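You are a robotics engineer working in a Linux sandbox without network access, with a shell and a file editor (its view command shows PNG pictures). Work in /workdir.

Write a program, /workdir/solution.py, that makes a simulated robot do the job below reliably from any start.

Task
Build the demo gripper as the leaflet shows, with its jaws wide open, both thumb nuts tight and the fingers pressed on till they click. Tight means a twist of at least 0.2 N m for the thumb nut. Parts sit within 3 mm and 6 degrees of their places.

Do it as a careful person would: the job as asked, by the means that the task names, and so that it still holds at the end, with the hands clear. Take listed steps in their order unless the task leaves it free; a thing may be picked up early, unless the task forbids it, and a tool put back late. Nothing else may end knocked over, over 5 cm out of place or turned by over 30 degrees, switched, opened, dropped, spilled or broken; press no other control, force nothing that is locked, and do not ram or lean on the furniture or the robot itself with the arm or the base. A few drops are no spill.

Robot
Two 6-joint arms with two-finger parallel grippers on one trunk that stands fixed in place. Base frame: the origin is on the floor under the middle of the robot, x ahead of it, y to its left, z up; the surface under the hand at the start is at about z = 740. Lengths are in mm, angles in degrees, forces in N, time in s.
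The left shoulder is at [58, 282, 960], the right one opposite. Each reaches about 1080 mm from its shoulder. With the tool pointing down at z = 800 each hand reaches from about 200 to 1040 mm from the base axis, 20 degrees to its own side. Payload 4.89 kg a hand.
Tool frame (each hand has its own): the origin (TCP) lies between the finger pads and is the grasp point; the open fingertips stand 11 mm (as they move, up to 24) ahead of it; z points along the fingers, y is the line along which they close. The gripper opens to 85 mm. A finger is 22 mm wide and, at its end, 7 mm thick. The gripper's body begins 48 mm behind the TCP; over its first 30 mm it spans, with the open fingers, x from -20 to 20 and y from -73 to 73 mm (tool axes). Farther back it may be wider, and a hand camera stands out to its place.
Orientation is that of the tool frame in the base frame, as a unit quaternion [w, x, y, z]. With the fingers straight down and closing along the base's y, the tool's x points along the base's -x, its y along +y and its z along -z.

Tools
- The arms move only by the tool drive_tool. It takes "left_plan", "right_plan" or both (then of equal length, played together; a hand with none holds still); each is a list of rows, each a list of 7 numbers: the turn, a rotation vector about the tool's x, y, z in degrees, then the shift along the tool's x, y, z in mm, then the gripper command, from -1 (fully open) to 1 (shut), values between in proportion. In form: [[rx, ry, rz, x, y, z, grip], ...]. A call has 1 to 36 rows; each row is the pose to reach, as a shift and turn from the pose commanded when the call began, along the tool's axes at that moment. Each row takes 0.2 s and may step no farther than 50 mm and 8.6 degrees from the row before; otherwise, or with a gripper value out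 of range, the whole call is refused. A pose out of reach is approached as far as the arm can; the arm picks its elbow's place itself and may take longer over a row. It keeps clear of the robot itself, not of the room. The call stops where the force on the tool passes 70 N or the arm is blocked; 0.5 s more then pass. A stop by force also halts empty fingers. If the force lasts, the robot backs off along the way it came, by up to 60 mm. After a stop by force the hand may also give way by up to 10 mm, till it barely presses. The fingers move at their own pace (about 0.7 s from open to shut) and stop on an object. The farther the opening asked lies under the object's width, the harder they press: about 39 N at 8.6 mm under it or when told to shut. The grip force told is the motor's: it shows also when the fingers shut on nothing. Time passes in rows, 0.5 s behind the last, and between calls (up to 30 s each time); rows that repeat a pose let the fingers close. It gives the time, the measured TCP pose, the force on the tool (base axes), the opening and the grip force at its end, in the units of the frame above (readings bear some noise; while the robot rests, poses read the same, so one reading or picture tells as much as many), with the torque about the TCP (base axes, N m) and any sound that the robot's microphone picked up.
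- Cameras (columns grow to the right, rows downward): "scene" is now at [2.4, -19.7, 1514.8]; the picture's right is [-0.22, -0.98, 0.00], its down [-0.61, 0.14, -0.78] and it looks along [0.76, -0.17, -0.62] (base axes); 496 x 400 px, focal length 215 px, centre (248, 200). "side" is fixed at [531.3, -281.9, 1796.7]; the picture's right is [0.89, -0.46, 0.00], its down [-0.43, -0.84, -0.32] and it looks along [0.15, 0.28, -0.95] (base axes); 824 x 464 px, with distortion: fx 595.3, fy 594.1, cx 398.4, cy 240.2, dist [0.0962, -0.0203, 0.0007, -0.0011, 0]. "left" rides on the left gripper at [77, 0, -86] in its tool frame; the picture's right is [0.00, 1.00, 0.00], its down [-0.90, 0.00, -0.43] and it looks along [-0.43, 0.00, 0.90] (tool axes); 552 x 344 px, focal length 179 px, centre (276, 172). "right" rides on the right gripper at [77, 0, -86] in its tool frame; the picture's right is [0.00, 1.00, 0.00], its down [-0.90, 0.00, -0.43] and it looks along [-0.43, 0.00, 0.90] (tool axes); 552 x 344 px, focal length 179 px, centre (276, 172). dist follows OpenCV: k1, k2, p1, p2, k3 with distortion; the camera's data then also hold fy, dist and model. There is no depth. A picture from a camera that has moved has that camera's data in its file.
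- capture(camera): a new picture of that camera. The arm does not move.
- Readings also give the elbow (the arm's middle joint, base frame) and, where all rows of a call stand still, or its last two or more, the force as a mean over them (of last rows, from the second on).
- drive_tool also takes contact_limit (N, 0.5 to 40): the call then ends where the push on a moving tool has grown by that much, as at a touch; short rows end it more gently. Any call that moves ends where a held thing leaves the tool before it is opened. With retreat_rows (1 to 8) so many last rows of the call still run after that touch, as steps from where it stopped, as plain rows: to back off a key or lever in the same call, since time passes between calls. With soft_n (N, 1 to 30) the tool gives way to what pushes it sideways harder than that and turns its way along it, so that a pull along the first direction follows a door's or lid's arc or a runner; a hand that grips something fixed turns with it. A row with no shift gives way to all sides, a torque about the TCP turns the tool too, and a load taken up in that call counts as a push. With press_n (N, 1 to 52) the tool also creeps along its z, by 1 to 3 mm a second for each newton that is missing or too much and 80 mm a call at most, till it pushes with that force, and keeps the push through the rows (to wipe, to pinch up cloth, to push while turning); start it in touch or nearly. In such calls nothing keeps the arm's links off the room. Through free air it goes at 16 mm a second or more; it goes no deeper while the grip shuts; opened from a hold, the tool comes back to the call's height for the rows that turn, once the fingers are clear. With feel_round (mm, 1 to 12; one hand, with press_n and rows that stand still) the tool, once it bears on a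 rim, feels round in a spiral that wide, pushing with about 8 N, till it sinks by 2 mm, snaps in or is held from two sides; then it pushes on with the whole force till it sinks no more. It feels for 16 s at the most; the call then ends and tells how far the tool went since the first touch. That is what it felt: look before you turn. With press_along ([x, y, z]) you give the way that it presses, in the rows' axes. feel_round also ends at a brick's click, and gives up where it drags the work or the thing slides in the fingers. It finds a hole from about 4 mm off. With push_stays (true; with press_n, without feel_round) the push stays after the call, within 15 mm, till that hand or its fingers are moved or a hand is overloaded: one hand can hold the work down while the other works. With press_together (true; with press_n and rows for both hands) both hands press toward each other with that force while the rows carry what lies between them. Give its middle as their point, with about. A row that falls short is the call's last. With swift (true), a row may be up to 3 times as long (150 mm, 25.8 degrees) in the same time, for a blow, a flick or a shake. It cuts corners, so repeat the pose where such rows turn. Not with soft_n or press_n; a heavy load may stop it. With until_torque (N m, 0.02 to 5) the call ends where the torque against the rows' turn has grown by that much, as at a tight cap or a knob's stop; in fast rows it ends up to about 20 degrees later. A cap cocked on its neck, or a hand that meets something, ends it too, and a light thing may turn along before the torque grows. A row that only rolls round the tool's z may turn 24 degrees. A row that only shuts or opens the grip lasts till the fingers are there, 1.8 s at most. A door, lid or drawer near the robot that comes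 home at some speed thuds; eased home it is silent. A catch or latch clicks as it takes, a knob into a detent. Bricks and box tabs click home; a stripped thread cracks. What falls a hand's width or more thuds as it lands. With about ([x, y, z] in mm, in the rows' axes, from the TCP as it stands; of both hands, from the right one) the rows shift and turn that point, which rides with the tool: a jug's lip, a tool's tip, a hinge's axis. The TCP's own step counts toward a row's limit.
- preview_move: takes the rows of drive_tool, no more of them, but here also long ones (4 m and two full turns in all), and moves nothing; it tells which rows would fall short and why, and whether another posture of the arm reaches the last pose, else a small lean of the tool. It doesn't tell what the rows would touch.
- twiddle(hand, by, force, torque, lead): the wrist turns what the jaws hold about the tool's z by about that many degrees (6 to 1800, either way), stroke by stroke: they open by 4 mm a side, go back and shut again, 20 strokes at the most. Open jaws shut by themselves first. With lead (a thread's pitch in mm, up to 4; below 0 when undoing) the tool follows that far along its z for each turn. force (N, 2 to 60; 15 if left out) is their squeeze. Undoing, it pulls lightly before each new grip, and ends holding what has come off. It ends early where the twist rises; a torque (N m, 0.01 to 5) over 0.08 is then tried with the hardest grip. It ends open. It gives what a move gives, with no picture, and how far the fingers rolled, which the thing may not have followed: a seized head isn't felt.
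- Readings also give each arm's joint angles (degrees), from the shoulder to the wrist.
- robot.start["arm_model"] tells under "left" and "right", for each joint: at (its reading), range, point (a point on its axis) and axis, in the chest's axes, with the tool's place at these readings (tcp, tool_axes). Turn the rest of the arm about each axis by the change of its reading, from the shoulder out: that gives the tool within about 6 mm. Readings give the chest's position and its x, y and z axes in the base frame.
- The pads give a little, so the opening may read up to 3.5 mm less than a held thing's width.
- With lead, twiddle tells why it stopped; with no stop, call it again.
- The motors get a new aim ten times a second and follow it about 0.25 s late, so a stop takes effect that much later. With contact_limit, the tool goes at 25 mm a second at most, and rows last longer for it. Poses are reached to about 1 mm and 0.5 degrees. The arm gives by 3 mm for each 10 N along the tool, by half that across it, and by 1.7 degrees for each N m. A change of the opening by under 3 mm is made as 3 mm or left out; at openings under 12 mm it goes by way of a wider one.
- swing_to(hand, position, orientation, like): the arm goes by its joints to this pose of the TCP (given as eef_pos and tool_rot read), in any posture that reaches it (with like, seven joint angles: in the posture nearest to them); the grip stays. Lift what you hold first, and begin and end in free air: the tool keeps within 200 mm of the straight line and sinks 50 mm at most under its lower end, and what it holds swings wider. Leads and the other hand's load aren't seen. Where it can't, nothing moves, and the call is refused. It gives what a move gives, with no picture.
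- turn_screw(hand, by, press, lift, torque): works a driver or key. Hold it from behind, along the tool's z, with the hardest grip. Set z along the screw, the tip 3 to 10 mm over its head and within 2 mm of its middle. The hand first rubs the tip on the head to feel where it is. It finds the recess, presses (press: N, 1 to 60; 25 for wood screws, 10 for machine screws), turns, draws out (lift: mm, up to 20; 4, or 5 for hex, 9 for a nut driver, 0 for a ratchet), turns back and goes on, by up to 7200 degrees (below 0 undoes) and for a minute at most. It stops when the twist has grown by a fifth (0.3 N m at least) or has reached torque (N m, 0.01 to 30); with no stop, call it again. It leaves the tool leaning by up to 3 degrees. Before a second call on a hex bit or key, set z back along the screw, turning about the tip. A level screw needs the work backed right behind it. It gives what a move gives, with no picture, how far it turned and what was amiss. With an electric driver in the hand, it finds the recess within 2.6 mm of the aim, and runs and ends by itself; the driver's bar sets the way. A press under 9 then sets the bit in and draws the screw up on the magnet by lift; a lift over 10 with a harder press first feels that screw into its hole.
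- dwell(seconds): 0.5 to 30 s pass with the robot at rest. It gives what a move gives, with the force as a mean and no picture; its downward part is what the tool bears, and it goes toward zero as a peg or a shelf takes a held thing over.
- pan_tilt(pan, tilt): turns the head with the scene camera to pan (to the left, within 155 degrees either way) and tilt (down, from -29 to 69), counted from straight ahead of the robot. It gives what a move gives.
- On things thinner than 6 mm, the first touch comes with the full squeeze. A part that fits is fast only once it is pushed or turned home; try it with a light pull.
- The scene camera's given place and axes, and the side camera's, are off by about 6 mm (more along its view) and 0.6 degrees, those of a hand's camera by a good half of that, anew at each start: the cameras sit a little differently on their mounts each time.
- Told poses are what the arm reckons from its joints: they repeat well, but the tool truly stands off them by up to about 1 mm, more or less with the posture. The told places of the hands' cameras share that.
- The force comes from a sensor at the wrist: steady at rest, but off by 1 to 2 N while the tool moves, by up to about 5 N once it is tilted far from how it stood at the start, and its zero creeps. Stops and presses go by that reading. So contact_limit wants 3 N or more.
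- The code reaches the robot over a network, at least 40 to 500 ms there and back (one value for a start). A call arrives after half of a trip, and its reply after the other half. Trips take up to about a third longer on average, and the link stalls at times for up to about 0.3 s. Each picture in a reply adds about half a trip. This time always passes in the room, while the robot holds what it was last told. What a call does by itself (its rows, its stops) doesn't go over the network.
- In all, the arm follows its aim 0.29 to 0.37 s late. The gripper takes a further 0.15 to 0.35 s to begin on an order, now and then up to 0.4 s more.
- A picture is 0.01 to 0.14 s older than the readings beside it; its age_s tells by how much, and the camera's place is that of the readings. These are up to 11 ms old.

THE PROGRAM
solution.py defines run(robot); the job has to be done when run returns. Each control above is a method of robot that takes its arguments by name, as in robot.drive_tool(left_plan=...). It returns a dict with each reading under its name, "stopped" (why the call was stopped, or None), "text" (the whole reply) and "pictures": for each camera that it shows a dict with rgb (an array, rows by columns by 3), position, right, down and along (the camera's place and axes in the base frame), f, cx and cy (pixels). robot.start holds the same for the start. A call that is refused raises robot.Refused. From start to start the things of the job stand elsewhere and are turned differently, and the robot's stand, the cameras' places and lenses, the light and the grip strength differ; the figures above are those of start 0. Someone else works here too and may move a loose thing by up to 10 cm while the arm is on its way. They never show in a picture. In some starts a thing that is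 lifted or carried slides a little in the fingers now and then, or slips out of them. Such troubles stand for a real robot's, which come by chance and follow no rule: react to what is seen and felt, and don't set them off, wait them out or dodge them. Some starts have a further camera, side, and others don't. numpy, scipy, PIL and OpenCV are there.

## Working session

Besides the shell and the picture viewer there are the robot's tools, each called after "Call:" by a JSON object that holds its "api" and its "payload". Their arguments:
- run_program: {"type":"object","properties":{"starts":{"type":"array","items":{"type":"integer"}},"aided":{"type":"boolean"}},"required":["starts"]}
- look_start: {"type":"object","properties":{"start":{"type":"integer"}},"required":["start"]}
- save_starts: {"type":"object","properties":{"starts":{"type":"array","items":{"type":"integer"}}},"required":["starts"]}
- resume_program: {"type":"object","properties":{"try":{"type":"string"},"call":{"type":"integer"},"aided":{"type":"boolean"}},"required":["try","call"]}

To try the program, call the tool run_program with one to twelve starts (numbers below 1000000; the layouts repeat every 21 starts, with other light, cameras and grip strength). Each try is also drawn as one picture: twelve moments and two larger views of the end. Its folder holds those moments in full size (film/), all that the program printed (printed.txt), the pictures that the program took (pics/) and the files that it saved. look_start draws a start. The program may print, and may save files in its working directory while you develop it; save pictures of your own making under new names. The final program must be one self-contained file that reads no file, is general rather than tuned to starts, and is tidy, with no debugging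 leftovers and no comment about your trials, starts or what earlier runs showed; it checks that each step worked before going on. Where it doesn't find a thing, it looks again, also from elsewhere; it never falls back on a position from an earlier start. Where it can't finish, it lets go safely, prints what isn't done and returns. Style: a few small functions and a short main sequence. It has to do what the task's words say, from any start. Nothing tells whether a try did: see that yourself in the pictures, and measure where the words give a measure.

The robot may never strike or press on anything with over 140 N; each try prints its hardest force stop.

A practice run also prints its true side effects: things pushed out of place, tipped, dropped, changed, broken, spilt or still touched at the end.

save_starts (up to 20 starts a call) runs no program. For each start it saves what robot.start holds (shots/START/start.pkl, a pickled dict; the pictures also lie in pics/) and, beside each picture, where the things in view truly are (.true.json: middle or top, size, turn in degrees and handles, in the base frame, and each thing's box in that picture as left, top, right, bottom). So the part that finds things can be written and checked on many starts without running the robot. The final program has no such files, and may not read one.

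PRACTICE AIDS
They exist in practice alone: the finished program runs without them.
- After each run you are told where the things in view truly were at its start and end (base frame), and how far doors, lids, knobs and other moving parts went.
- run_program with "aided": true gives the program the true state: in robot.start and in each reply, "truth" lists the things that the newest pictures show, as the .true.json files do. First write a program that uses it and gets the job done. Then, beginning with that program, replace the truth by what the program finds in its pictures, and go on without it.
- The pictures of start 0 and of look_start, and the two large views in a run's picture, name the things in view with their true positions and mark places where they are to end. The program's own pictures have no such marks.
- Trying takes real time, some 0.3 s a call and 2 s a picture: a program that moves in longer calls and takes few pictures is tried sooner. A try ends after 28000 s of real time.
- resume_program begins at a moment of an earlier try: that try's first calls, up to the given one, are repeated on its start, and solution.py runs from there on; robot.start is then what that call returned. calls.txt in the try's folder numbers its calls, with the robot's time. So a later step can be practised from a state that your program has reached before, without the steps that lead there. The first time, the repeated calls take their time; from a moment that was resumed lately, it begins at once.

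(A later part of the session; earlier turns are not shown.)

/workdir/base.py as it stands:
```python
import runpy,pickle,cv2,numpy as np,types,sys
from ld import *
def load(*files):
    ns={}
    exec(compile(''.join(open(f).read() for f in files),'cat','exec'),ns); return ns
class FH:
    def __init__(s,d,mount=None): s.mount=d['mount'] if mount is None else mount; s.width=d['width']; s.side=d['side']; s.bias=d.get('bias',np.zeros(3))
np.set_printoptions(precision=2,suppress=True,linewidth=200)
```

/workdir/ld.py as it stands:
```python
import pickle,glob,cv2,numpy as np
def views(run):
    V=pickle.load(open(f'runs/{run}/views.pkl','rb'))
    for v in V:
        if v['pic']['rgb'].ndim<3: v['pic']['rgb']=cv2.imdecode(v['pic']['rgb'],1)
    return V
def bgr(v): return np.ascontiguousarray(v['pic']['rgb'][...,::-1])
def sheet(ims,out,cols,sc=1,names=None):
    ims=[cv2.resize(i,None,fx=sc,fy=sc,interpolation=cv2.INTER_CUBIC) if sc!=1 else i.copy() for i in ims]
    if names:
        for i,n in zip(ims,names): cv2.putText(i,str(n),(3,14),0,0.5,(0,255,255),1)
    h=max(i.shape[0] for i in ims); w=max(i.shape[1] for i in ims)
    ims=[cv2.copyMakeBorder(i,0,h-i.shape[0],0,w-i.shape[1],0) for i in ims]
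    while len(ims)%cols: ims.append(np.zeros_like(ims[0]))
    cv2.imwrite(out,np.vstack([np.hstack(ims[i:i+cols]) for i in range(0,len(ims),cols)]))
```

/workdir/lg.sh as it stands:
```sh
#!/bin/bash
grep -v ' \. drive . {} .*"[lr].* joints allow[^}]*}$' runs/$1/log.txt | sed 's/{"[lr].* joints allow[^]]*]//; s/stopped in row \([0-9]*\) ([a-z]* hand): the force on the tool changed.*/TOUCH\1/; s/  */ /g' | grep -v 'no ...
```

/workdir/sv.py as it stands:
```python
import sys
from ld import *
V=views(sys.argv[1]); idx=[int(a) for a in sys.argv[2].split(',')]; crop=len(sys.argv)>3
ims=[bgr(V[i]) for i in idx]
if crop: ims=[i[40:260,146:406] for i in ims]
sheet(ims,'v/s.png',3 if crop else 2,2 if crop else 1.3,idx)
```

Call:
{"api": "run_program", "payload": {"starts": [94,96,99,100,101,102,103,104,105,106], "aided": true}}

```text
start 94: the program ran to its end; ended at 2104 s after 778 calls; force stops 0; side effects: none; picture: runs/025_start94/film.png
truly, at the start (base frame, mm): gripper body middle [861.0, -19.0, 779.0], turned -105.0 degrees; flanged bush middle [687.0, -192.0, 746.0], turned -39.0 degrees; pinion gear middle [664.0, 77.0, 745.0], turned 108.0 degrees; jaw rack middle [714.0, 151.0, 759.0], turned -103.0 degrees; jaw rack middle [737.0, 45.0, 759.0], turned 78.0 degrees; gripper cover middle [852.0, 237.0, 750.0], turned -104.0 degrees; thumb nut middle [820.0, -177.0, 747.0], turned -112.0 degrees; gripper finger middle [795.0, -416.0, 771.0], turned -29.0 degrees; thumb nut middle [791.0, -341.0, 747.0], turned -132.0 degrees; gripper finger middle [698.0, -280.0, 771.0], turned 144.0 degrees
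truly, at the end (base frame, mm): gripper body middle [813.0, -37.0, 779.0], turned -106.0 degrees; flanged bush middle [813.0, -37.0, 792.0], turned -53.0 degrees; pinion gear middle [813.0, -37.0, 793.0], turned 73.0 degrees; jaw rack middle [813.0, -12.0, 802.0], turned -106.0 degrees; jaw rack middle [813.0, -62.0, 802.0], turned 74.0 degrees; gripper cover middle [813.0, -37.0, 809.0], turned -106.0 degrees; thumb nut middle [778.0, -27.0, 812.0], turned -150.0 degrees; gripper finger middle [800.0, -82.0, 836.0], turned 73.0 degrees; thumb nut middle [849.0, -48.0, 812.0], turned 85.0 degrees; gripper finger middle [827.0, 8.0, 836.0], turned -106.0 degrees
Setback: the bush slipped out of the right hand
 search bush v 26 true [] found None
Setback: the pinion is no longer where it was seen
Setback: the rack slipped out of the right hand
 search rack v 59 true [([-23, 20, 71], 17)] found ([-22, 19, 71], 16)
 search rack v 66 true [([-140, 37, 19], 0)] found None
Setback: the nut slipped out of the right hand
 search nut v 139 true [([-135, -41, 8], 180)] found None
Setback: the finger slipped out of the right hand
 search finger v 207 true [] found None
The gripper is built.
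robot time 2103.5 calls 778 picks 19 cpu 484

start 96: the program ran to its end; ended at 576 s after 132 calls; force stops 0; side effects: none; picture: runs/025_start96/film.png
truly, at the start (base frame, mm): gripper body middle [901.0, 104.0, 779.0], turned 152.0 degrees; flanged bush middle [729.0, 191.0, 746.0], turned 18.0 degrees; pinion gear middle [720.0, -126.0, 745.0], turned 87.0 degrees; jaw rack middle [672.0, 95.0, 759.0], turned -5.0 degrees; jaw rack middle [875.0, -18.0, 759.0], turned 177.0 degrees; gripper cover middle [839.0, 283.0, 750.0], turned -153.0 degrees; thumb nut middle [771.0, -168.0, 747.0], turned -138.0 degrees; gripper finger middle [743.0, -52.0, 771.0], turned -73.0 degrees; thumb nut middle [695.0, 42.0, 747.0], turned 170.0 degrees; gripper finger middle [703.0, -230.0, 771.0], turned 118.0 degrees
truly, at the end (base frame, mm): gripper body middle [834.0, 124.0, 779.0], turned 152.0 degrees; flanged bush middle [820.0, 146.0, 791.0], turned 105.0 degrees; pinion gear middle [720.0, -126.0, 745.0], turned 87.0 degrees; jaw rack middle [672.0, 95.0, 759.0], turned -5.0 degrees; jaw rack middle [875.0, -18.0, 759.0], turned 177.0 degrees; gripper cover middle [839.0, 283.0, 750.0], turned -153.0 degrees; thumb nut middle [771.0, -168.0, 747.0], turned -138.0 degrees; gripper finger middle [743.0, -52.0, 771.0], turned -73.0 degrees; thumb nut middle [695.0, 42.0, 747.0], turned 170.0 degrees; gripper finger middle [703.0, -230.0, 771.0], turned 118.0 degrees
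Setback: the bush slipped out of the left hand
 search bush v 26 true [([24, -13, 51], 110)] found ([23, -13, 52], 109)
Setback: the bush cannot be got at
 search bush v 30 true [([24, -13, 51], 110)] found ([23, -14, 52], 106)
Setback: the bush cannot be got at
 search bush v 34 true [([24, -13, 51], 110)] found ([23, -13, 52], 107)
Setback: the bush cannot be got at
 search bush v 38 true [([24, -13, 51], 110)] found ([23, -13, 52], 106)
Setback: the bush cannot be got at
 search bush v 42 true [([24, -13, 51], 110)] found ([22, -14, 53], 105)
Setback: the bush cannot be got at
 search bush v 46 true [([24, -13, 51], 110)] found ([23, -13, 53], 108)
Setback: the bush cannot be got at
 search bush v 50 true [([24, -13, 51], 110)] found ([23, -14, 53], 105)
Setback: the bush cannot be got at
Not done: fitting bush 1, fitting pinion 1, fitting rack 1, fitting rack 2, fitting cover 1, fitting nut 1, tightening nut 1, fitting nut 2, tightening nut 2, fitting finger 1, fitting finger 2, opening the jaws wide
robot time 575.5 calls 132 picks 2 cpu 355

start 99: the program ran to its end; ended at 1671 s after 718 calls; force stops 0; side effects: gripper nut0 on the floor; picture: runs/025_start99/film.png
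truly, at the start (base frame, mm): gripper body middle [798.0, -79.0, 779.0], turned -13.0 degrees; flanged bush middle [703.0, 97.0, 746.0], turned -59.0 degrees; pinion gear middle [727.0, 395.0, 745.0], turned 106.0 degrees; jaw rack middle [730.0, 259.0, 759.0], turned 3.0 degrees; jaw rack middle [646.0, 283.0, 759.0], turned 79.0 degrees; gripper cover middle [955.0, 342.0, 750.0], turned 174.0 degrees; thumb nut middle [638.0, -111.0, 747.0], turned -158.0 degrees; gripper finger middle [609.0, -185.0, 771.0], turned -129.0 degrees; thumb nut middle [675.0, -279.0, 747.0], turned -20.0 degrees; gripper finger middle [943.0, 20.0, 771.0], turned -20.0 degrees
truly, at the end (base frame, mm): gripper body middle [798.0, -79.0, 779.0], turned -13.0 degrees; flanged bush middle [798.0, -79.0, 792.0], turned -72.0 degrees; pinion gear middle [798.0, -79.0, 793.0], turned 18.0 degrees; jaw rack middle [823.0, -78.0, 802.0], turned 167.0 degrees; jaw rack middle [773.0, -80.0, 802.0], turned -14.0 degrees; gripper cover middle [798.0, -79.0, 809.0], turned 166.0 degrees; thumb nut middle [-200.0, -438.0, 13.0], turned 11.0 degrees; gripper finger middle [609.0, -185.0, 771.0], turned -129.0 degrees; thumb nut middle [789.0, -115.0, 812.0], turned -20.0 degrees; gripper finger middle [943.0, 20.0, 771.0], turned -20.0 degrees
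Setback: the pinion slipped out of the left hand
 search pinion v 27 true [] found None
Setback: the nut slipped out of the right hand
 search nut v 73 true [] found None
Setback: no nut was found
Setback: no nut was found
Setback: no nut was found
Setback: no nut was found
Setback: no nut was found
Setback: no nut was found
Setback: no nut was found
Setback: no nut was found
Not done: fitting nut 2, tightening nut 2, fitting finger 1, fitting finger 2, opening the jaws wide
robot time 1671.2 calls 718 picks 9 cpu 223

start 100: the program ran to its end; ended at 2391 s after 845 calls; force stops 0; side effects: none; picture: runs/025_start100/film.png
truly, at the start (base frame, mm): gripper body middle [857.0, 12.0, 779.0], turned -2.0 degrees; flanged bush middle [695.0, 88.0, 746.0], turned -93.0 degrees; pinion gear middle [818.0, 317.0, 745.0], turned 57.0 degrees; jaw rack middle [701.0, 213.0, 759.0], turned 168.0 degrees; jaw rack middle [868.0, 134.0, 759.0], turned -94.0 degrees; gripper cover middle [1002.0, 203.0, 750.0], turned -87.0 degrees; thumb nut middle [682.0, -223.0, 747.0], turned 154.0 degrees; gripper finger middle [810.0, -146.0, 771.0], turned -134.0 degrees; thumb nut middle [981.0, -49.0, 747.0], turned 18.0 degrees; gripper finger middle [676.0, -57.0, 771.0], turned -135.0 degrees
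truly, at the end (base frame, mm): gripper body middle [800.0, 33.0, 779.0], turned -3.0 degrees; flanged bush middle [800.0, 33.0, 792.0], turned -160.0 degrees; pinion gear middle [800.0, 33.0, 793.0], turned -31.0 degrees; jaw rack middle [824.0, 38.0, 802.0], turned 177.0 degrees; jaw rack middle [776.0, 27.0, 802.0], turned -2.0 degrees; gripper cover middle [799.0, 33.0, 809.0], turned 177.0 degrees; thumb nut middle [798.0, -4.0, 812.0], turned 178.0 degrees; gripper finger middle [753.0, 35.0, 836.0], turned -2.0 degrees; thumb nut middle [801.0, 70.0, 812.0], turned -35.0 degrees; gripper finger middle [847.0, 30.0, 836.0], turned 177.0 degrees
Setback: the bush slipped out of the left hand
 search bush v 26 true [([-42, -5, 50], 180)] found ([-42, -5, 52], 178)
 search bush v 33 true [([-80, 106, 6], 180)] found None
Setback: the rack slipped out of the left hand
 search rack v 88 true [([14, 6, 65], 12)] found ([14, 7, 66], 12)
 search rack v 95 true [] found None
Setback: the nut slipped out of the right hand
 search nut v 166 true [] found None
Setback: the nut is no longer where it was seen
Setback: the finger slipped out of the right hand
 search finger v 223 true [([-43, -75, 15], 102)] found ([-43, -75, 17], 102)
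 search finger v 230 true [] found None
The gripper is built.
robot time 2390.4 calls 845 picks 23 cpu 586

start 101: the program ran to its end; ended at 2434 s after 931 calls; force stops 0; side effects: none; picture: runs/025_start101/film.png
truly, at the start (base frame, mm): gripper body middle [755.0, -12.0, 779.0], turned 77.0 degrees; flanged bush middle [785.0, 181.0, 746.0], turned -27.0 degrees; pinion gear middle [621.0, 65.0, 745.0], turned 71.0 degrees; jaw rack middle [741.0, 266.0, 759.0], turned -99.0 degrees; jaw rack middle [625.0, 185.0, 759.0], turned -60.0 degrees; gripper cover middle [901.0, 276.0, 750.0], turned 76.0 degrees; thumb nut middle [630.0, 12.0, 747.0], turned 51.0 degrees; gripper finger middle [928.0, 170.0, 771.0], turned -80.0 degrees; thumb nut middle [872.0, -130.0, 747.0], turned -18.0 degrees; gripper finger middle [814.0, -132.0, 771.0], turned -39.0 degrees
truly, at the end (base frame, mm): gripper body middle [755.0, -12.0, 779.0], turned 76.0 degrees; flanged bush middle [755.0, -12.0, 792.0], turned 103.0 degrees; pinion gear middle [755.0, -12.0, 793.0], turned 17.0 degrees; jaw rack middle [756.0, -37.0, 802.0], turned 77.0 degrees; jaw rack middle [754.0, 13.0, 802.0], turned -103.0 degrees; gripper cover middle [755.0, -12.0, 809.0], turned 77.0 degrees; thumb nut middle [719.0, -4.0, 812.0], turned 13.0 degrees; gripper finger middle [766.0, 34.0, 836.0], turned -103.0 degrees; thumb nut middle [791.0, -21.0, 812.0], turned -128.0 degrees; gripper finger middle [744.0, -58.0, 836.0], turned 77.0 degrees
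Setback: the bush slipped out of the left hand
 search bush v 20 true [([32, 7, 50], 180)] found ([32, 7, 51], 179)
Setback: the bush has slid too far between the pads
 search bush v 27 true [] found None
Setback: the bush is no longer where it was seen
Setback: the pinion slipped out of the right hand
 search pinion v 69 true [([9, 21, 59], 41)] found ([9, 22, 59], 46)
Setback: the pinion is not between the pads as it should be
 search pinion v 74 true [([1, 19, 58], 37)] found ([1, 14, 58], 72)
Setback: the pinion has slid too far between the pads
 search pinion v 81 true [] found None
Setback: the nut slipped out of the right hand
 search nut v 123 true [([-5, 128, 7], 0), ([-64, -95, 10], 41)] found None
Setback: the nut slipped out of the right hand
 search nut v 198 true [([-45, -17, 75], 45)] found ([-44, -16, 75], 46)
 search nut v 205 true [] found None
Setback: the finger slipped out of the left hand
 search finger v 255 true [([-109, 83, 11], 93), ([-103, -85, 31], 0)] found None
The gripper is built.
robot time 2433.9 calls 931 picks 24 cpu 601

start 102: the program ran to its end; ended at 2330 s after 842 calls; force stops 0; side effects: none; picture: runs/025_start102/film.png
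truly, at the start (base frame, mm): gripper body middle [812.0, 7.0, 779.0], turned -98.0 degrees; flanged bush middle [788.0, 242.0, 746.0], turned -100.0 degrees; pinion gear middle [889.0, 248.0, 745.0], turned 118.0 degrees; jaw rack middle [695.0, 233.0, 759.0], turned 163.0 degrees; jaw rack middle [964.0, -74.0, 759.0], turned 161.0 degrees; gripper cover middle [956.0, 91.0, 750.0], turned -71.0 degrees; thumb nut middle [773.0, 196.0, 747.0], turned 130.0 degrees; gripper finger middle [671.0, -179.0, 771.0], turned -101.0 degrees; thumb nut middle [687.0, -124.0, 747.0], turned 137.0 degrees; gripper finger middle [888.0, -238.0, 771.0], turned -134.0 degrees
truly, at the end (base frame, mm): gripper body middle [811.0, 8.0, 779.0], turned -99.0 degrees; flanged bush middle [810.0, 8.0, 792.0], turned -168.0 degrees; pinion gear middle [810.0, 8.0, 793.0], turned 111.0 degrees; jaw rack middle [808.0, 33.0, 802.0], turned -99.0 degrees; jaw rack middle [814.0, -17.0, 802.0], turned 81.0 degrees; gripper cover middle [811.0, 8.0, 809.0], turned -99.0 degrees; thumb nut middle [774.0, 13.0, 812.0], turned 82.0 degrees; gripper finger middle [804.0, -39.0, 836.0], turned 82.0 degrees; thumb nut middle [847.0, 2.0, 812.0], turned 103.0 degrees; gripper finger middle [818.0, 55.0, 836.0], turned -99.0 degrees
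Setback: the bush slipped out of the left hand
 search bush v 19 true [([36, 3, 51], 108)] found ([36, 4, 52], 105)
Setback: the bush slipped out of the left hand
 search bush v 26 true [([18, 136, 7], 107)] found None
Setback: the rack slipped out of the left hand
 search rack v 71 true [([43, 37, 38], 90)] found ([42, 37, 39], 89)
 search rack v 78 true [] found None
Setback: the finger slipped out of the right hand
 search finger v 194 true [([-112, -21, 12], 85)] found ([-112, -20, 13], 85)
 search finger v 201 true [] found None
Setback: the finger slipped out of the right hand
 search finger v 222 true [([113, -74, 11], 93)] found ([113, -73, 13], 93)
 search finger v 229 true [] found None
The gripper is built.
robot time 2329.5 calls 842 picks 23 cpu 723

start 103: the program ran to its end; ended at 2780 s after 1068 calls; force stops 0; side effects: gripper nut1 on the floor; picture: runs/025_start103/film.png
truly, at the start (base frame, mm): gripper body middle [720.0, -25.0, 779.0], turned 109.0 degrees; flanged bush middle [741.0, 98.0, 746.0], turned -96.0 degrees; pinion gear middle [753.0, 211.0, 745.0], turned 132.0 degrees; jaw rack middle [923.0, 30.0, 759.0], turned -40.0 degrees; jaw rack middle [834.0, 104.0, 759.0], turned -86.0 degrees; gripper cover middle [958.0, 217.0, 750.0], turned -164.0 degrees; thumb nut middle [825.0, -303.0, 747.0], turned -117.0 degrees; gripper finger middle [817.0, -487.0, 771.0], turned -131.0 degrees; thumb nut middle [972.0, -313.0, 747.0], turned 96.0 degrees; gripper finger middle [711.0, -350.0, 771.0], turned 120.0 degrees
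truly, at the end (base frame, mm): gripper body middle [718.0, -25.0, 779.0], turned 108.0 degrees; flanged bush middle [718.0, -26.0, 792.0], turned -135.0 degrees; pinion gear middle [718.0, -25.0, 793.0], turned 135.0 degrees; jaw rack middle [733.0, -46.0, 802.0], turned 109.0 degrees; jaw rack middle [704.0, -5.0, 802.0], turned -72.0 degrees; gripper cover middle [719.0, -25.0, 809.0], turned 108.0 degrees; thumb nut middle [683.0, -37.0, 812.0], turned -137.0 degrees; gripper finger middle [817.0, -487.0, 771.0], turned -131.0 degrees; thumb nut middle [163.0, -126.0, 8.0], turned 155.0 degrees; gripper finger middle [711.0, -350.0, 771.0], turned 120.0 degrees
Setback: the pinion slipped out of the left hand
 search pinion v 27 true [([6, 6, 59], 42)] found ([6, 5, 59], 42)
 search pinion v 34 true [] found None
Setback: the rack slipped out of the left hand
 search rack v 56 true [([-13, -5, 66], 5)] found ([-13, -5, 66], 5)
 search rack v 63 true [] found None
Setback: the nut slipped out of the right hand
 search nut v 108 true [] found None
Setback: no nut was found
Setback: no nut was found
Setback: no nut was found
Setback: no nut was found
Setback: no nut was found
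Setback: no nut was found
Setback: no nut was found
Setback: no nut was found
Not done: fitting nut 2, tightening nut 2, fitting finger 1, fitting finger 2, opening the jaws wide
robot time 2780.3 calls 1068 picks 14 cpu 469

start 104: the program ran to its end; ended at 2300 s after 924 calls; force stops 0; side effects: none; picture: runs/025_start104/film.png
truly, at the start (base frame, mm): gripper body middle [856.0, 52.0, 779.0], turned -63.0 degrees; flanged bush middle [1011.0, 39.0, 746.0], turned 3.0 degrees; pinion gear middle [784.0, 181.0, 745.0], turned 97.0 degrees; jaw rack middle [964.0, 244.0, 759.0], turned -16.0 degrees; jaw rack middle [820.0, 248.0, 759.0], turned -157.0 degrees; gripper cover middle [895.0, 411.0, 750.0], turned -71.0 degrees; thumb nut middle [850.0, -221.0, 747.0], turned -143.0 degrees; gripper finger middle [983.0, -209.0, 771.0], turned 34.0 degrees; thumb nut middle [913.0, -300.0, 747.0], turned 41.0 degrees; gripper finger middle [954.0, -130.0, 771.0], turned -95.0 degrees
truly, at the end (base frame, mm): gripper body middle [816.0, 59.0, 779.0], turned -67.0 degrees; flanged bush middle [816.0, 59.0, 792.0], turned -19.0 degrees; pinion gear middle [816.0, 59.0, 793.0], turned 145.0 degrees; jaw rack middle [801.0, 77.0, 802.0], turned -68.0 degrees; jaw rack middle [832.0, 39.0, 802.0], turned 113.0 degrees; gripper cover middle [817.0, 59.0, 809.0], turned -67.0 degrees; thumb nut middle [782.0, 44.0, 812.0], turned 152.0 degrees; gripper finger middle [835.0, 15.0, 836.0], turned 113.0 degrees; thumb nut middle [850.0, 73.0, 812.0], turned 69.0 degrees; gripper finger middle [799.0, 102.0, 836.0], turned -68.0 degrees
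Setback: the rack slipped out of the left hand
 search rack v 46 true [([-20, -7, 62], 0)] found ([-19, -7, 63], 1)
 search rack v 53 true [] found None
Setback: the nut is not between the pads as it should be
Setback: the nut slipped out of the right hand
 search nut v 107 true [] found None
Setback: the nut slipped out of the left hand
 search nut v 166 true [([-15, -26, 72], 0)] found ([-15, -27, 72], 2)
 search nut v 173 true [([143, -22, 8], 0)] found None
Setback: the finger slipped out of the right hand
 search finger v 223 true [] found None
The gripper is built.
robot time 2299.9 calls 924 picks 22 cpu 491

start 105: the program ran to its end; ended at 2208 s after 817 calls; force stops 0; side effects: none; picture: runs/025_start105/film.png
truly, at the start (base frame, mm): gripper body middle [687.0, -35.0, 779.0], turned -111.0 degrees; flanged bush middle [933.0, -61.0, 746.0], turned 104.0 degrees; pinion gear middle [656.0, 256.0, 745.0], turned 140.0 degrees; jaw rack middle [652.0, 122.0, 759.0], turned -132.0 degrees; jaw rack middle [829.0, -32.0, 759.0], turned -114.0 degrees; gripper cover middle [802.0, 221.0, 750.0], turned -169.0 degrees; thumb nut middle [880.0, -184.0, 747.0], turned 82.0 degrees; gripper finger middle [827.0, -120.0, 771.0], turned 160.0 degrees; thumb nut middle [756.0, -340.0, 747.0], turned 36.0 degrees; gripper finger middle [875.0, 50.0, 771.0], turned 141.0 degrees
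truly, at the end (base frame, mm): gripper body middle [687.0, -35.0, 779.0], turned -111.0 degrees; flanged bush middle [686.0, -35.0, 792.0], turned 112.0 degrees; pinion gear middle [687.0, -35.0, 793.0], turned 100.0 degrees; jaw rack middle [689.0, -10.0, 802.0], turned -111.0 degrees; jaw rack middle [685.0, -60.0, 802.0], turned 69.0 degrees; gripper cover middle [687.0, -35.0, 809.0], turned 70.0 degrees; thumb nut middle [652.0, -22.0, 812.0], turned 75.0 degrees; gripper finger middle [704.0, 9.0, 836.0], turned -111.0 degrees; thumb nut middle [721.0, -48.0, 812.0], turned 40.0 degrees; gripper finger middle [670.0, -80.0, 836.0], turned 68.0 degrees
Setback: the pinion slipped out of the left hand
 search pinion v 31 true [] found None
Setback: the pinion is no longer where it was seen
Setback: the rack slipped out of the right hand
 search rack v 60 true [([-13, -9, 71], 24)] found ([-13, -9, 72], 24)
 search rack v 67 true [] found None
Setback: the nut slipped out of the right hand
 search nut v 104 true [([-7, 0, 87], 0)] found ([-7, -1, 87], 1)
 search nut v 111 true [] found None
Setback: the finger slipped out of the right hand
 search finger v 204 true [([49, -74, 12], 95)] found ([50, -74, 14], 94)
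Setback: the finger has slid too far between the pads
 search finger v 211 true [([-39, -140, 10], 109)] found None
The gripper is built.
robot time 2207.8 calls 817 picks 19 cpu 606

start 106: the program ran to its end; ended at 4190 s after 1484 calls; force stops 0; side effects: none; picture: runs/025_start106/film.png
truly, at the start (base frame, mm): gripper body middle [865.0, -63.0, 779.0], turned -11.0 degrees; flanged bush middle [725.0, -35.0, 746.0], turned -16.0 degrees; pinion gear middle [717.0, 184.0, 745.0], turned 124.0 degrees; jaw rack middle [702.0, -140.0, 759.0], turned 115.0 degrees; jaw rack middle [843.0, 76.0, 759.0], turned 28.0 degrees; gripper cover middle [984.0, 265.0, 750.0], turned -23.0 degrees; thumb nut middle [695.0, -258.0, 747.0], turned 94.0 degrees; gripper finger middle [640.0, 7.0, 771.0], turned 93.0 degrees; thumb nut middle [818.0, -200.0, 747.0], turned -13.0 degrees; gripper finger middle [893.0, -238.0, 771.0], turned 89.0 degrees
truly, at the end (base frame, mm): gripper body middle [828.0, -82.0, 779.0], turned -11.0 degrees; flanged bush middle [828.0, -82.0, 792.0], turned -67.0 degrees; pinion gear middle [828.0, -83.0, 793.0], turned -160.0 degrees; jaw rack middle [853.0, -80.0, 802.0], turned 169.0 degrees; jaw rack middle [994.0, -56.0, 756.0], turned -54.0 degrees; gripper cover middle [984.0, 265.0, 750.0], turned -23.0 degrees; thumb nut middle [695.0, -258.0, 747.0], turned 94.0 degrees; gripper finger middle [640.0, 7.0, 771.0], turned 93.0 degrees; thumb nut middle [818.0, -200.0, 747.0], turned -13.0 degrees; gripper finger middle [893.0, -238.0, 771.0], turned 89.0 degrees
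Setback: the bush slipped out of the right hand
 search bush v 26 true [([27, -10, 50], 0)] found ([27, -10, 49], 5)
 search bush v 33 true [([134, -16, 6], 0)] found None
Setback: the pinion slipped out of the right hand
 search pinion v 51 true [] found None
Setback: the pinion is no longer where it was seen
Setback: the rack slipped out of the right hand
 search rack v 79 true [([112, 81, 19], 0)] found None
Setback: no rack was found
Setback: no rack was found
Setback: no rack was found
Setback: no rack was found
Setback: no rack was found
Setback: no rack was found
Setback: no rack was found
Setback: no rack was found
Not done: fitting rack 2, fitting cover 1, fitting nut 1, tightening nut 1, fitting nut 2, tightening nut 2, fitting finger 1, fitting finger 2, opening the jaws wide
robot time 4189.5 calls 1484 picks 8 cpu 950
```

```bash
cd /workdir && ./lg.sh 025_start106 | awk -F'#' '{split($2,a," "); if (a[1]>=255 && a[1]<=330) print}' | grep -v "^\S* \S* \. drive" | cut -c1-260 | head -70
```

```text
 766.7 #257 look view97 r [760.4 -399.5 929.8] r[ 127.2 -127.3 -0. ] TRUE rack [994.0, -56.0, 756.0] y-54.0 t90
 766.7 #257 -> (<nut [694.8 -256.9 740.0] r[0. 0. 0.] q0.78>, <nut [817.7 -198.3 740.0] r[0. 0. 0.] q0.72>) 
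 771.6 #259 look view98 r [759.3 -219.4 930.3] r[ 127.2 -127.2 -0. ] TRUE rack [994.0, -56.0, 756.0] y-54.0 t90
 771.6 #259 -> True <body [827.6 -81.5 740.0] r[ 0. 0. 168.9] q0.60> 
 771.6 #259 -> (<finger [892.3 -238.8 740.0] r[ 0. 0. 91.2] q0.69>, <finger [638.7 9.7 740.0] r[ 0. 0. 92.9] q0.32>, <nut [694.9 -256.9 740.0] r[0. 0. 0.] q0.69>, <nut [817.5 -198.5 740.0] r[0. 0. 0.] q0.78>) (4.4s)
 779.2 #261 look view99 r [760.3 -40.9 929.5] r[ 127.2 -127.3 -0. ] TRUE rack [994.0, -56.0, 756.0] y-54.0 t90
 779.2 #261 -> True <body [827.2 -81.8 740.0] r[ 0. 0. 169.1] q0.71> 
 779.2 #261 -> (<finger [639.4 7.2 740.0] r[ 0. 0. 89.3] q0.60>, <nut [817.4 -198.5 740.0] r[0. 0. 0.] q0.56>, <nut [977.2 -38.8 740.0] r[0. 0. 0.] q0.26>) 
 785.9 #263 look view100 r [699.6 -100.4 934.9] r[-24.8 178.1 0.3] TRUE rack [994.0, -56.0, 756.0] y-54.0 t90
 785.9 #263 -> True <body [827.2 -82.1 740.0] r[ 0. 0. 169.3] q0.62> 
 785.9 #263 -> (<finger [640.3 6.5 740.0] r[ 0. 0. 92.1] q0.56>, <nut [695.2 -257.6 740.0] r[0. 0. 0.] q0.79>, <nut [817.9 -199.2 740.0] r[0. 0. 0.] q0.70>) 
 791.7 #265 look view101 r [881.0 -103.9 933.6] r[-18.4 169.2 1.4] TRUE rack [994.0, -56.0, 756.0] y-54.0 t90
 791.7 #265 -> True <body [827.8 -82.0 740.0] r[ 0. 0. 169.2] q0.67> 
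 791.7 #265 -> (<finger [893.0 -239.5 740.0] r[ 0. 0. 89.4] q0.50>, <nut [817.9 -198.9 740.0] r[0. 0. 0.] q0.67>) 
 797.1 #267 look view102 r [899.4 -400.0 934.5] r[ 12. 179.5 0.5] TRUE rack [994.0, -56.0, 756.0] y-54.0 t90
 797.1 #267 -> (<finger [893.1 -239.1 740.0] r[ 0. 0. 91.6] q0.67>, <nut [818.2 -199.2 740.0] r[0. 0. 0.] q0.79>) 
 801.5 #269 look view103 r [700.1 -399.4 935.2] r[ -16.4 -179.1 0. ] TRUE rack [994.0, -56.0, 756.0] y-54.0 t90
 801.5 #269 -> True <body [827.4 -82.0 740.0] r[ 0. 0. 169.2] q0.59> 
 801.5 #269 -> (<nut [695.3 -257.9 740.0] r[0. 0. 0.] q0.79>, <nut [817.9 -199.2 740.0] r[0. 0. 0.] q0.75>) 
 811.7 #272 look view104 l [702.8 100.0 933.0] r[ 24.3 178.2 0.7] TRUE rack [994.0, -56.0, 756.0] y-54.0 t90
 811.7 #272 -> (<finger [641.8 6.2 740.0] r[ 0. 0. 96.1] q0.37>, <nut [812.6 -188.1 740.0] r[0. 0. 0.] q0.25>) 
 815.8 #274 look view105 l [880.8 104.7 933.3] r[ 18.3 169.3 -1.6] TRUE rack [994.0, -56.0, 756.0] y-54.0 t90
 815.8 #274 -> True <body [828.7 -81.6 740.0] r[ 0. 0. 169.3] q0.61> 
 815.8 #274 -> (<cover [985.4 267.2 740.0] r[ 0. 0. 156.7] q0.77>, <rack [996.0 -25.4 762.8] r[ 82.3 -43.3 -43.3] q0.46>, <nut [819.3 -197.6 740.0] r[0. 0. 0.] q0.61>) 
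 830.0 #279 look view106 r [957.7 -66.3 864.0] r[-18.6 159. 3.4] TRUE rack [994.0, -56.0, 756.0] y-54.0 t90
 830.0 #279 -> () 
 830.0 #279 survey . (rack)
 839.8 #282 look view107 l [759.1 399.2 928.9] r[-127.1 -127.2 -0. ] TRUE rack [994.0, -56.0, 756.0] y-54.0 t90
 839.8 #282 -> (<cover [985.6 265.6 740.0] r[ 0. 0. 156.5] q0.54>) 
 843.3 #284 look view108 l [759.4 220.0 930.4] r[-127.1 -127.1 -0.1] TRUE rack [994.0, -56.0, 756.0] y-54.0 t90
 843.3 #284 -> (<cover [985.2 265.8 740.0] r[ 0. 0. 156.7] q0.86>) 
 846.9 #286 look view109 l [759.4 39.9 930.9] r[-127.7 -126.8 0.4] TRUE rack [994.0, -56.0, 756.0] y-54.0 t90
 846.9 #286 -> True <body [828.9 -82.0 740.0] r[ 0. 0. 169.2] q0.61> 
 846.9 #286 -> (<finger [640.6 5.8 740.0] r[ 0. 0. 93.7] q0.45>, <nut [819.4 -199.1 740.0] r[0. 0. 0.] q0.72>, <nut [697.0 -257.3 740.0] r[0. 0. 0.] q0.38>) 
 859.0 #290 look view110 r [760.2 -399.8 927.9] r[ 126.8 -127.4 -0.7] TRUE rack [994.0, -56.0, 756.0] y-54.0 t90
 859.0 #290 -> (<nut [694.9 -256.9 740.0] r[0. 0. 0.] q0.78>, <nut [816.6 -204.3 740.0] r[0. 0. 0.] q0.43>) 
 864.1 #292 look view111 r [758.9 -220.3 929.5] r[ 127.5 -127. 0.1] TRUE rack [994.0, -56.0, 756.0] y-54.0 t90
 864.1 #292 -> True <body [827.6 -82.0 740.0] r[ 0. 0. 168.5] q0.58> 
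 864.1 #292 -> (<finger [892.6 -238.9 740.0] r[ 0. 0. 91.8] q0.71>, <finger [639.0 9.6 740.0] r[ 0. 0. 95.2] q0.34>, <nut [694.8 -257.4 740.0] r[0. 0. 0.] q0.66>, <nut [817.7 -198.7 740.0] r[0. 0. 0.] q0.79>) (5.2s)
 872.4 #294 look view112 r [760.1 -40.1 929.5] r[ 127.4 -127. 0. ] TRUE rack [994.0, -56.0, 756.0] y-54.0 t90
 872.4 #294 -> True <body [827.0 -81.9 740.0] r[ 0. 0. 169.1] q0.72> 
 872.4 #294 -> (<finger [639.0 7.4 740.0] r[ 0. 0. 89.] q0.63>, <nut [817.1 -198.6 740.0] r[0. 0. 0.] q0.54>) 
 879.0 #296 look view113 r [699.7 -100.1 934.7] r[-24.5 177.9 -0. ] TRUE rack [994.0, -56.0, 756.0] y-54.0 t90
 879.0 #296 -> True <body [827.3 -82.1 740.0] r[ 0. 0. 169.2] q0.60> 
 879.0 #296 -> (<finger [640.2 6.5 740.0] r[ 0. 0. 90.6] q0.53>, <nut [695.2 -257.6 740.0] r[0. 0. 0.] q0.81>, <nut [817.8 -199.1 740.0] r[0. 0. 0.] q0.71>) 
 884.5 #298 look view114 r [880.6 -103.4 932.7] r[-18.3 169.4 1.3] TRUE rack [994.0, -56.0, 756.0] y-54.0 t90
 884.5 #298 -> True <body [827.7 -82.1 740.0] r[ 0. 0. 169.2] q0.67> 
 884.5 #298 -> (<finger [892.8 -239.4 740.0] r[ 0. 0. 90.1] q0.49>, <nut [818.0 -198.9 740.0] r[0. 0. 0.] q0.79>) 
 889.7 #300 look view115 r [899.6 -400.6 934.9] r[ 12.2 179.4 0.6] TRUE rack [994.0, -56.0, 756.0] y-54.0 t90
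 889.7 #300 -> (<finger [893.1 -239.1 740.0] r[ 0. 0. 90.1] q0.66>, <nut [818.2 -199.3 740.0] r[0. 0. 0.] q0.77>) 
 894.1 #302 look view116 r [699.5 -399.0 935.1] r[ 16. 179.2 -0.6] TRUE rack [994.0, -56.0, 756.0] y-54.0 t90
 894.1 #302 -> True <body [827.6 -82.0 740.0] r[ 0. 0. 169.2] q0.59> 
 894.1 #302 -> (<nut [695.5 -257.9 740.0] r[0. 0. 0.] q0.81>, <nut [818.1 -199.3 740.0] r[0. 0. 0.] q0.79>) 
 905.2 #306 look view117 l [700.4 99.9 935.4] r[ 24.3 178.1 -0.1] TRUE rack [994.0, -56.0, 756.0] y-54.0 t90
 905.2 #306 -> (<finger [641.4 6.2 740.0] r[ 0. 0. 94.3] q0.36>) 
 909.5 #308 look view118 l [880.2 103.6 932.4] r[ 18.4 169.3 -1.7] TRUE rack [994.0, -56.0, 756.0] y-54.0 t90
 909.5 #308 -> True <body [828.9 -81.6 740.0] r[ 0. 0. 169.3] q0.60> 
 909.5 #308 -> (<cover [985.6 267.3 740.0] r[ 0. 0. 156.7] q0.78>, <rack [996.5 -25.3 762.8] r[ 82.3 -43. -43. ] q0.43>, <nut [819.5 -197.5 740.0] r[0. 0. 0.] q0.58>) 
 922.6 #312 look view119 r [957.8 -66.0 863.1] r[-19.4 159.1 3.6] TRUE rack [994.0, -56.0, 756.0] y-54.0 t90
 922.6 #312 -> () 
 922.6 #312 survey . (rack)
 933.4 #316 look view120 l [760.3 400.5 928.6] r[-126.6 -127.1 -0.1] TRUE rack [994.0, -56.0, 756.0] y-54.0 t90
 933.4 #316 -> (<cover [985.9 265.5 740.0] r[ 0. 0. 156.5] q0.48>) 
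 936.8 #318 look view121 l [759.9 220.0 930.4] r[126.9 127.5 0. ] TRUE rack [994.0, -56.0, 756.0] y-54.0 t90
 936.8 #318 -> (<cover [985.3 265.7 740.0] r[ 0. 0. 156.7] q0.85>) 
 940.4 #320 look view122 l [758.9 40.0 930.6] r[127.4 126.9 0.1] TRUE rack [994.0, -56.0, 756.0] y-54.0 t90
 940.4 #320 -> True <body [828.9 -82.1 740.0] r[ 0. 0. 169.1] q0.62> 
 940.4 #320 -> (<finger [640.6 5.4 740.0] r[ 0. 0. 96.8] q0.45>, <nut [819.2 -199.2 740.0] r[0. 0. 0.] q0.78>) 
 951.4 #323 look view123 r [759.4 -397.9 929.6] r[ 127.5 -126.8 -0.7] TRUE rack [994.0, -56.0, 756.0] y-54.0 t90
 951.4 #323 -> (<nut [694.7 -256.8 740.0] r[0. 0. 0.] q0.81>, <nut [817.5 -198.5 740.0] r[0. 0. 0.] q0.73>) 
```

```bash
cd /workdir && python3 sv.py 025_start106 101,105,106,99 && ./lg.sh 025_start106 | grep -A28 "search_body" | tail -62 | grep -v "^\S* \S* \. drive" | cut -c1-250 | tail -34
```

```text
 461.8 #153 look view58 r [755.7 99.4 860.0] r[-154. 93.1 0.1] 
 461.8 #153 -> True 
 461.8 #153 -> <pinion [754.9 99.2 740.0] r[ 0. 0. 20.7] q0.73> (4.5s)
 461.8 #153 -> Move(right <pinion [754.9 99.2 740.0] r[ 0. 0. 20.7] q0.73> w27.3+14 lean 0/0 twist 8/49 G[-0.0 -0.0 25.8] r[-23.5 178.5 0. ] -> [826.9 -81.6 789.0] r[ 0. 0. 49.] True) 
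--
 606.9 #209 search_body .
 617.0 #212 look view79 r [828.4 -81.1 894.4] r[155.9 89.7 -0.1] TRUE rack [994.0, -56.0, 756.0] y-54.0 t90
 621.5 #214 look view80 r [828.1 -81.3 894.7] r[ -47.6 -173.4 -0.3] TRUE rack [994.0, -56.0, 756.0] y-54.0 t90
 626.1 #216 look view81 r [828.2 -82.5 893.0] r[-89.2 156.1 -0. ] TRUE rack [994.0, -56.0, 756.0] y-54.0 t90
 630.6 #218 look view82 r [829.4 -82.2 895.0] r[173.8 -46.7 0.2] TRUE rack [994.0, -56.0, 756.0] y-54.0 t90
 630.6 #218 -> True <body [827.6 -82.0 740.0] r[ 0. 0. 169.1] q0.65> 
 630.6 #218 search
 630.6 #218 -> (4.6s)
 630.6 #218 -> True <body [827.6 -81.9 740.0] r[ 0. 0. 168.9] q0.68> 
 630.6 #218 -> (<finger [639.0 6.4 740.0] r[ 0. 0. 92.2] q0.61>, <rack [705.1 -166.0 740.0] r[ 0. 0. 114.2] q0.66>, <nut [817.5 -199.3 740.0] r[0. 0. 0.] q0.73>, <nut [694.8 -258.4 740.0] r[0. 0. 0.] q0.74>) (4.6s)
 630.6 #218 -> True <body [827.5 -82.0 740.0] r[ 0. 0. 169.1] q0.63> 
 630.6 #218 -> (<rack [705.9 -165.5 740.0] r[ 0. 0. 114.3] q0.69>, <nut [695.4 -257.4 740.0] r[0. 0. 0.] q0.69>, <nut [817.6 -199.2 740.0] r[0. 0. 0.] q0.76>) (4.0s)
 630.6 #218 -> True <body [827.6 -82.1 740.0] r[ 0. 0. 169.2] q0.67> 
 630.6 #218 -> (<finger [639.7 7.1 740.0] r[ 0. 0. 92.5] q0.65>, <finger [892.3 -239.1 740.0] r[ 0. 0. 89.5] q0.51>, <rack [706.1 -165.1 740.0] r[ 0. 0. 114.6] q0.68>, <nut [817.7 -198.7 740.0] r[0. 0. 0.] q0.73>) (3.7s)
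 630.6 #218 -> True <body [827.7 -82.1 740.0] r[ 0. 0. 169.] q0.64> 
 630.6 #218 -> (<finger [892.2 -239.2 740.0] r[ 0. 0. 88.1] q0.43>, <finger [637.7 7.8 740.0] r[ 0. 0. 95.8] q0.34>, <rack [705.1 -165.4 740.0] r[ 0. 0. 114.5] q0.54>, <nut [817.7 -199.1 740.0] r[0. 0. 0.] q0.83>, <nut [695.2 -257.7 740.0] r[0. 0. 0.
 630.6 #218 keep_album
 630.6 #218 -> ([0.0 -0.0 49.0] r[0. 0. 0.2], 0.64) 
 630.6 #218 -> inward 0.0 
 630.6 #218 locate . rack
 661.3 #220 look view83 r [700.7 -139.1 873.3] r[-20.3 178.6 -0.4] TRUE rack [994.0, -56.0, 756.0] y-54.0 t90
 661.3 #220 -> True <body [827.4 -81.9 740.0] r[ 0. 0. 169.4] q0.59> 
 661.3 #220 -> (<finger [640.0 7.0 740.0] r[ 0. 0. 90.7] q0.51>, <rack [705.7 -165.1 740.0] r[ 0. 0. 114.2] q0.51>, <nut [695.1 -257.7 740.0] r[0. 0. 0.] q0.77>) (3.5s)
 661.3 #220 examine . right <rack [705.7 -165.1 740.0] r[ 0. 0. 114.2] q0.51>
 669.3 #222 look view84 r [701.3 -139.8 873.7] r[112.6 140.3 -0.3] TRUE rack [994.0, -56.0, 756.0] y-54.0 t90
 673.9 #224 look view85 r [702.0 -139.9 873.7] r[ 19. -178.8 -0.2] TRUE rack [994.0, -56.0, 756.0] y-54.0 t90
 678.6 #226 look view86 r [702.2 -139.7 873.1] r[-140.5 112.4 0.2] TRUE rack [994.0, -56.0, 756.0] y-54.0 t90
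 678.6 #226 -> True (8.6s)
 678.6 #226 -> <rack [705.6 -165.6 740.0] r[ 0. 0. 114.3] q0.62> (12.2s)
```

View /workdir/v/s.png

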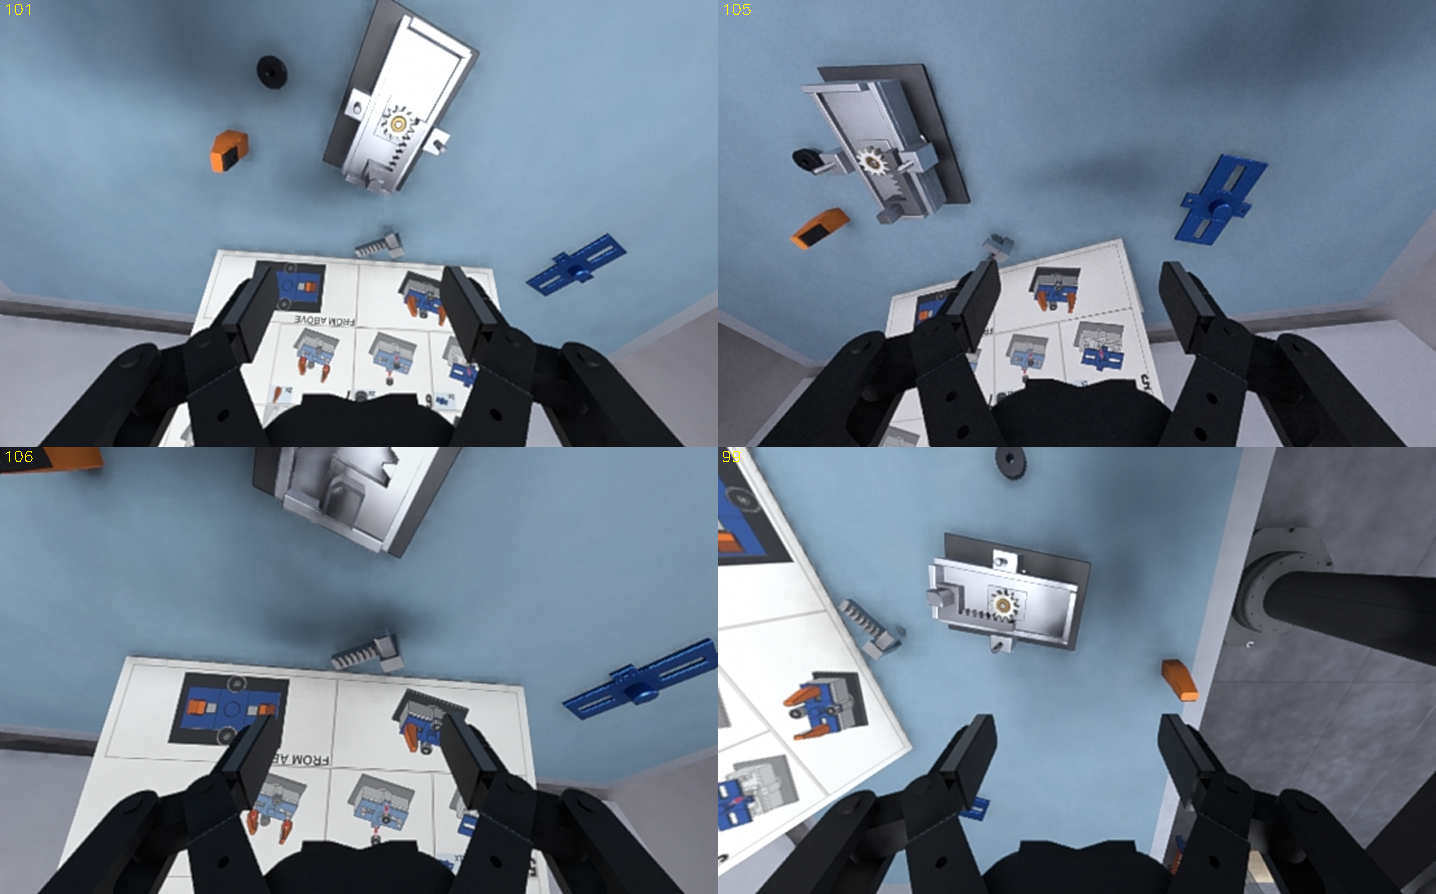

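```bash
cd /workdir && cat dr2.py dr4.py f2.py; python3 sv.py 025_start96 26,27,28,29 c
```

```text
import sys
from base import *
ns=load(*[f'src/{n}.py' for n in 'a_geo b_vis c_find d_hand e_bench'.split()]); globals().update({k:v for k,v in ns.items() if not k.startswith('__')})
KN={k.name:k for k in KINDS}
N={'gripper body': 'body', 'flanged bush': 'bush', 'pinion gear': 'pinion', 'jaw rack': 'rack', 'gripper cover': 'cover', 'thumb nut': 'nut', 'gripper finger': 'finger'}
def case(s,run='015',first=None):
    if ':' in s: run,s,first=s.split(':')
    V=views(f'{run}_start{s}'); d=V[int(first):int(first)+4] if first else [v for v in V if v['tag']][-4:]
    new=[View(v['pic'],FH(v)) for v in d]; old=[View(V[v['tag'][2]]['pic'],FH(V[v['tag'][2]])) for v in d]
    b=Bench(); b.built=[Thing(KN[n],T) for n,T in d[0]['built']]; b.body=Thing(BODY,d[0]['body'],1,b.assembly())
    b.album=[(o,inv(b.body.pose)@o.tool) for o in old]; kind=KN[d[0]['tag'][1]]
    b.refit_body(*new)
    c=[(apply(inv(b.body.pose),t['centre']),t['tilt'],t['yaw']) for v in d for t in v['truth'] if N.get(t['name'])==kind.name]
    known=[apply(p.pose,p.shape.middle) for p in b.built if p.kind is kind]
    c=[x for x in c if all(np.linalg.norm(x[0]-m)>4 for m in known)]
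    return b,new,kind,min(c,key=lambda x:np.linalg.norm(x[0][:2]))
def change(view,old,B,tool):
    uv=np.dstack(np.indices(view.rgb.shape[:2])[::-1]).astype(float)
    p=view.on_level(uv,TABLE+52); C=inv(B@tool@old.hand.mount)
    w=View.sample(old.rgb,old.pixels(p@C[:3,:3].T+C[:3,3]))
    a=np.log(cv2.GaussianBlur(view.rgb,(0,0),0.8)+15); b=np.log(cv2.GaussianBlur(w,(0,0),0.8)+15)
    b+=np.median(a-b,(0,1)); k=np.ones((3,3))
    return np.maximum(a-cv2.dilate(b,k),cv2.erode(b,k)-a).max(2).clip(0),w
if __name__=='__main__':
    ims=[];names=[]
    for s in sys.argv[1:]:
        b,new,kind,tr=case(s)
        for v,(o,T) in zip(new,b.album):
            d,w=change(v,o,b.body.pose,T)
            ims+=[v.rgb[50:230,166:386,::-1].astype(np.uint8),cv2.applyColorMap((d*800).clip(0,255).astype(np.uint8),cv2.COLORMAP_INFERNO)[50:230,166:386]]; names+=[f'{s} {kind.name}','']
    sheet(ims,'v/s.png',8,1.1,names)
import sys,time
from dr2 import *
class R: start=pickle.load(open('shots/0/start.pkl','rb'))
for s in sys.argv[1:]:
    b,new,kind,tr=case(s); hands=[Hand(R,x) for x in ('left','right')]
    b.mat=np.array([(560,-480),(1020,-480),(1020,480),(560,480)],np.float32)
    p=Thing(kind,pickle.load(open(f'v/stray{s}.pkl','rb'))); b.loose=[p]; t0=time.time()
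    m=plan_rescue(b,hands,p)
    print(s,kind.name,tr,m and (m.part.kind.name,m.hand.side,m.width,m.play,'lean',round(180-tilt_of(m.part.pose@m.grasp)),round(180-tilt_of(m.target@m.grasp)),'target tilt',round(tilt_of(m.target)),'tip',apply(m.grasp,(0,0,fingertip(m.width))).round(1)),round(time.time()-t0),flush=True)
import sys,time
from dr2 import *
ns0={}; src=''.join(open(f'src/{n}.py').read() for n in 'a_geo b_vis c_find d_hand e_bench'.split())
import re
exec(src.replace("blobs += [(rest, free)","SECOND.append(thing); blobs += [(rest, free)").replace("for blob, free in blobs:\n","n0=len(blobs)\n        for ib,(blob, free) in enumerate(blobs):\n").replace("things.append(thing)\n","things.append(thing); thing.second=ib>=n0\n"),ns0); ns0['SECOND']=[]
globals().update({k:v for k,v in ns0.items() if not k.startswith('__')}); KN={k.name:k for k in KINDS}
tot=fp=0
for run in sys.argv[1:]:
    V=views(run); idx=[int(re.search(r'look view(\d+)',a).group(1)) for L in [open(f'runs/{run}/log.txt').read().split('\n')] for a,b in zip(L,L[1:]) if 'look view' in a and b.strip().endswith('note')]
    for i in idx:
        d=V[i]
        if np.allclose(d['mount'],MOUNT): continue
        v=View(d['pic'],FH(d)); b=Bench(); b.built=[Thing(KN[n],T) for n,T in d['built']]
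        if d['body'] is not None: b.body=Thing(BODY,d['body'],1,b.assembly())
        for t in b.note(v):
            e=min([np.linalg.norm(t.middle-x['centre']) for x in d['truth'] if N.get(x['name'])==t.kind.name],default=99); tot+=1; fp+=e>10
            if getattr(t,'second',0) or e>10: print(run,i,t.kind.name,'second' if t.second else '',round(t.quality,2),'err',round(e))
print(tot,fp)
```

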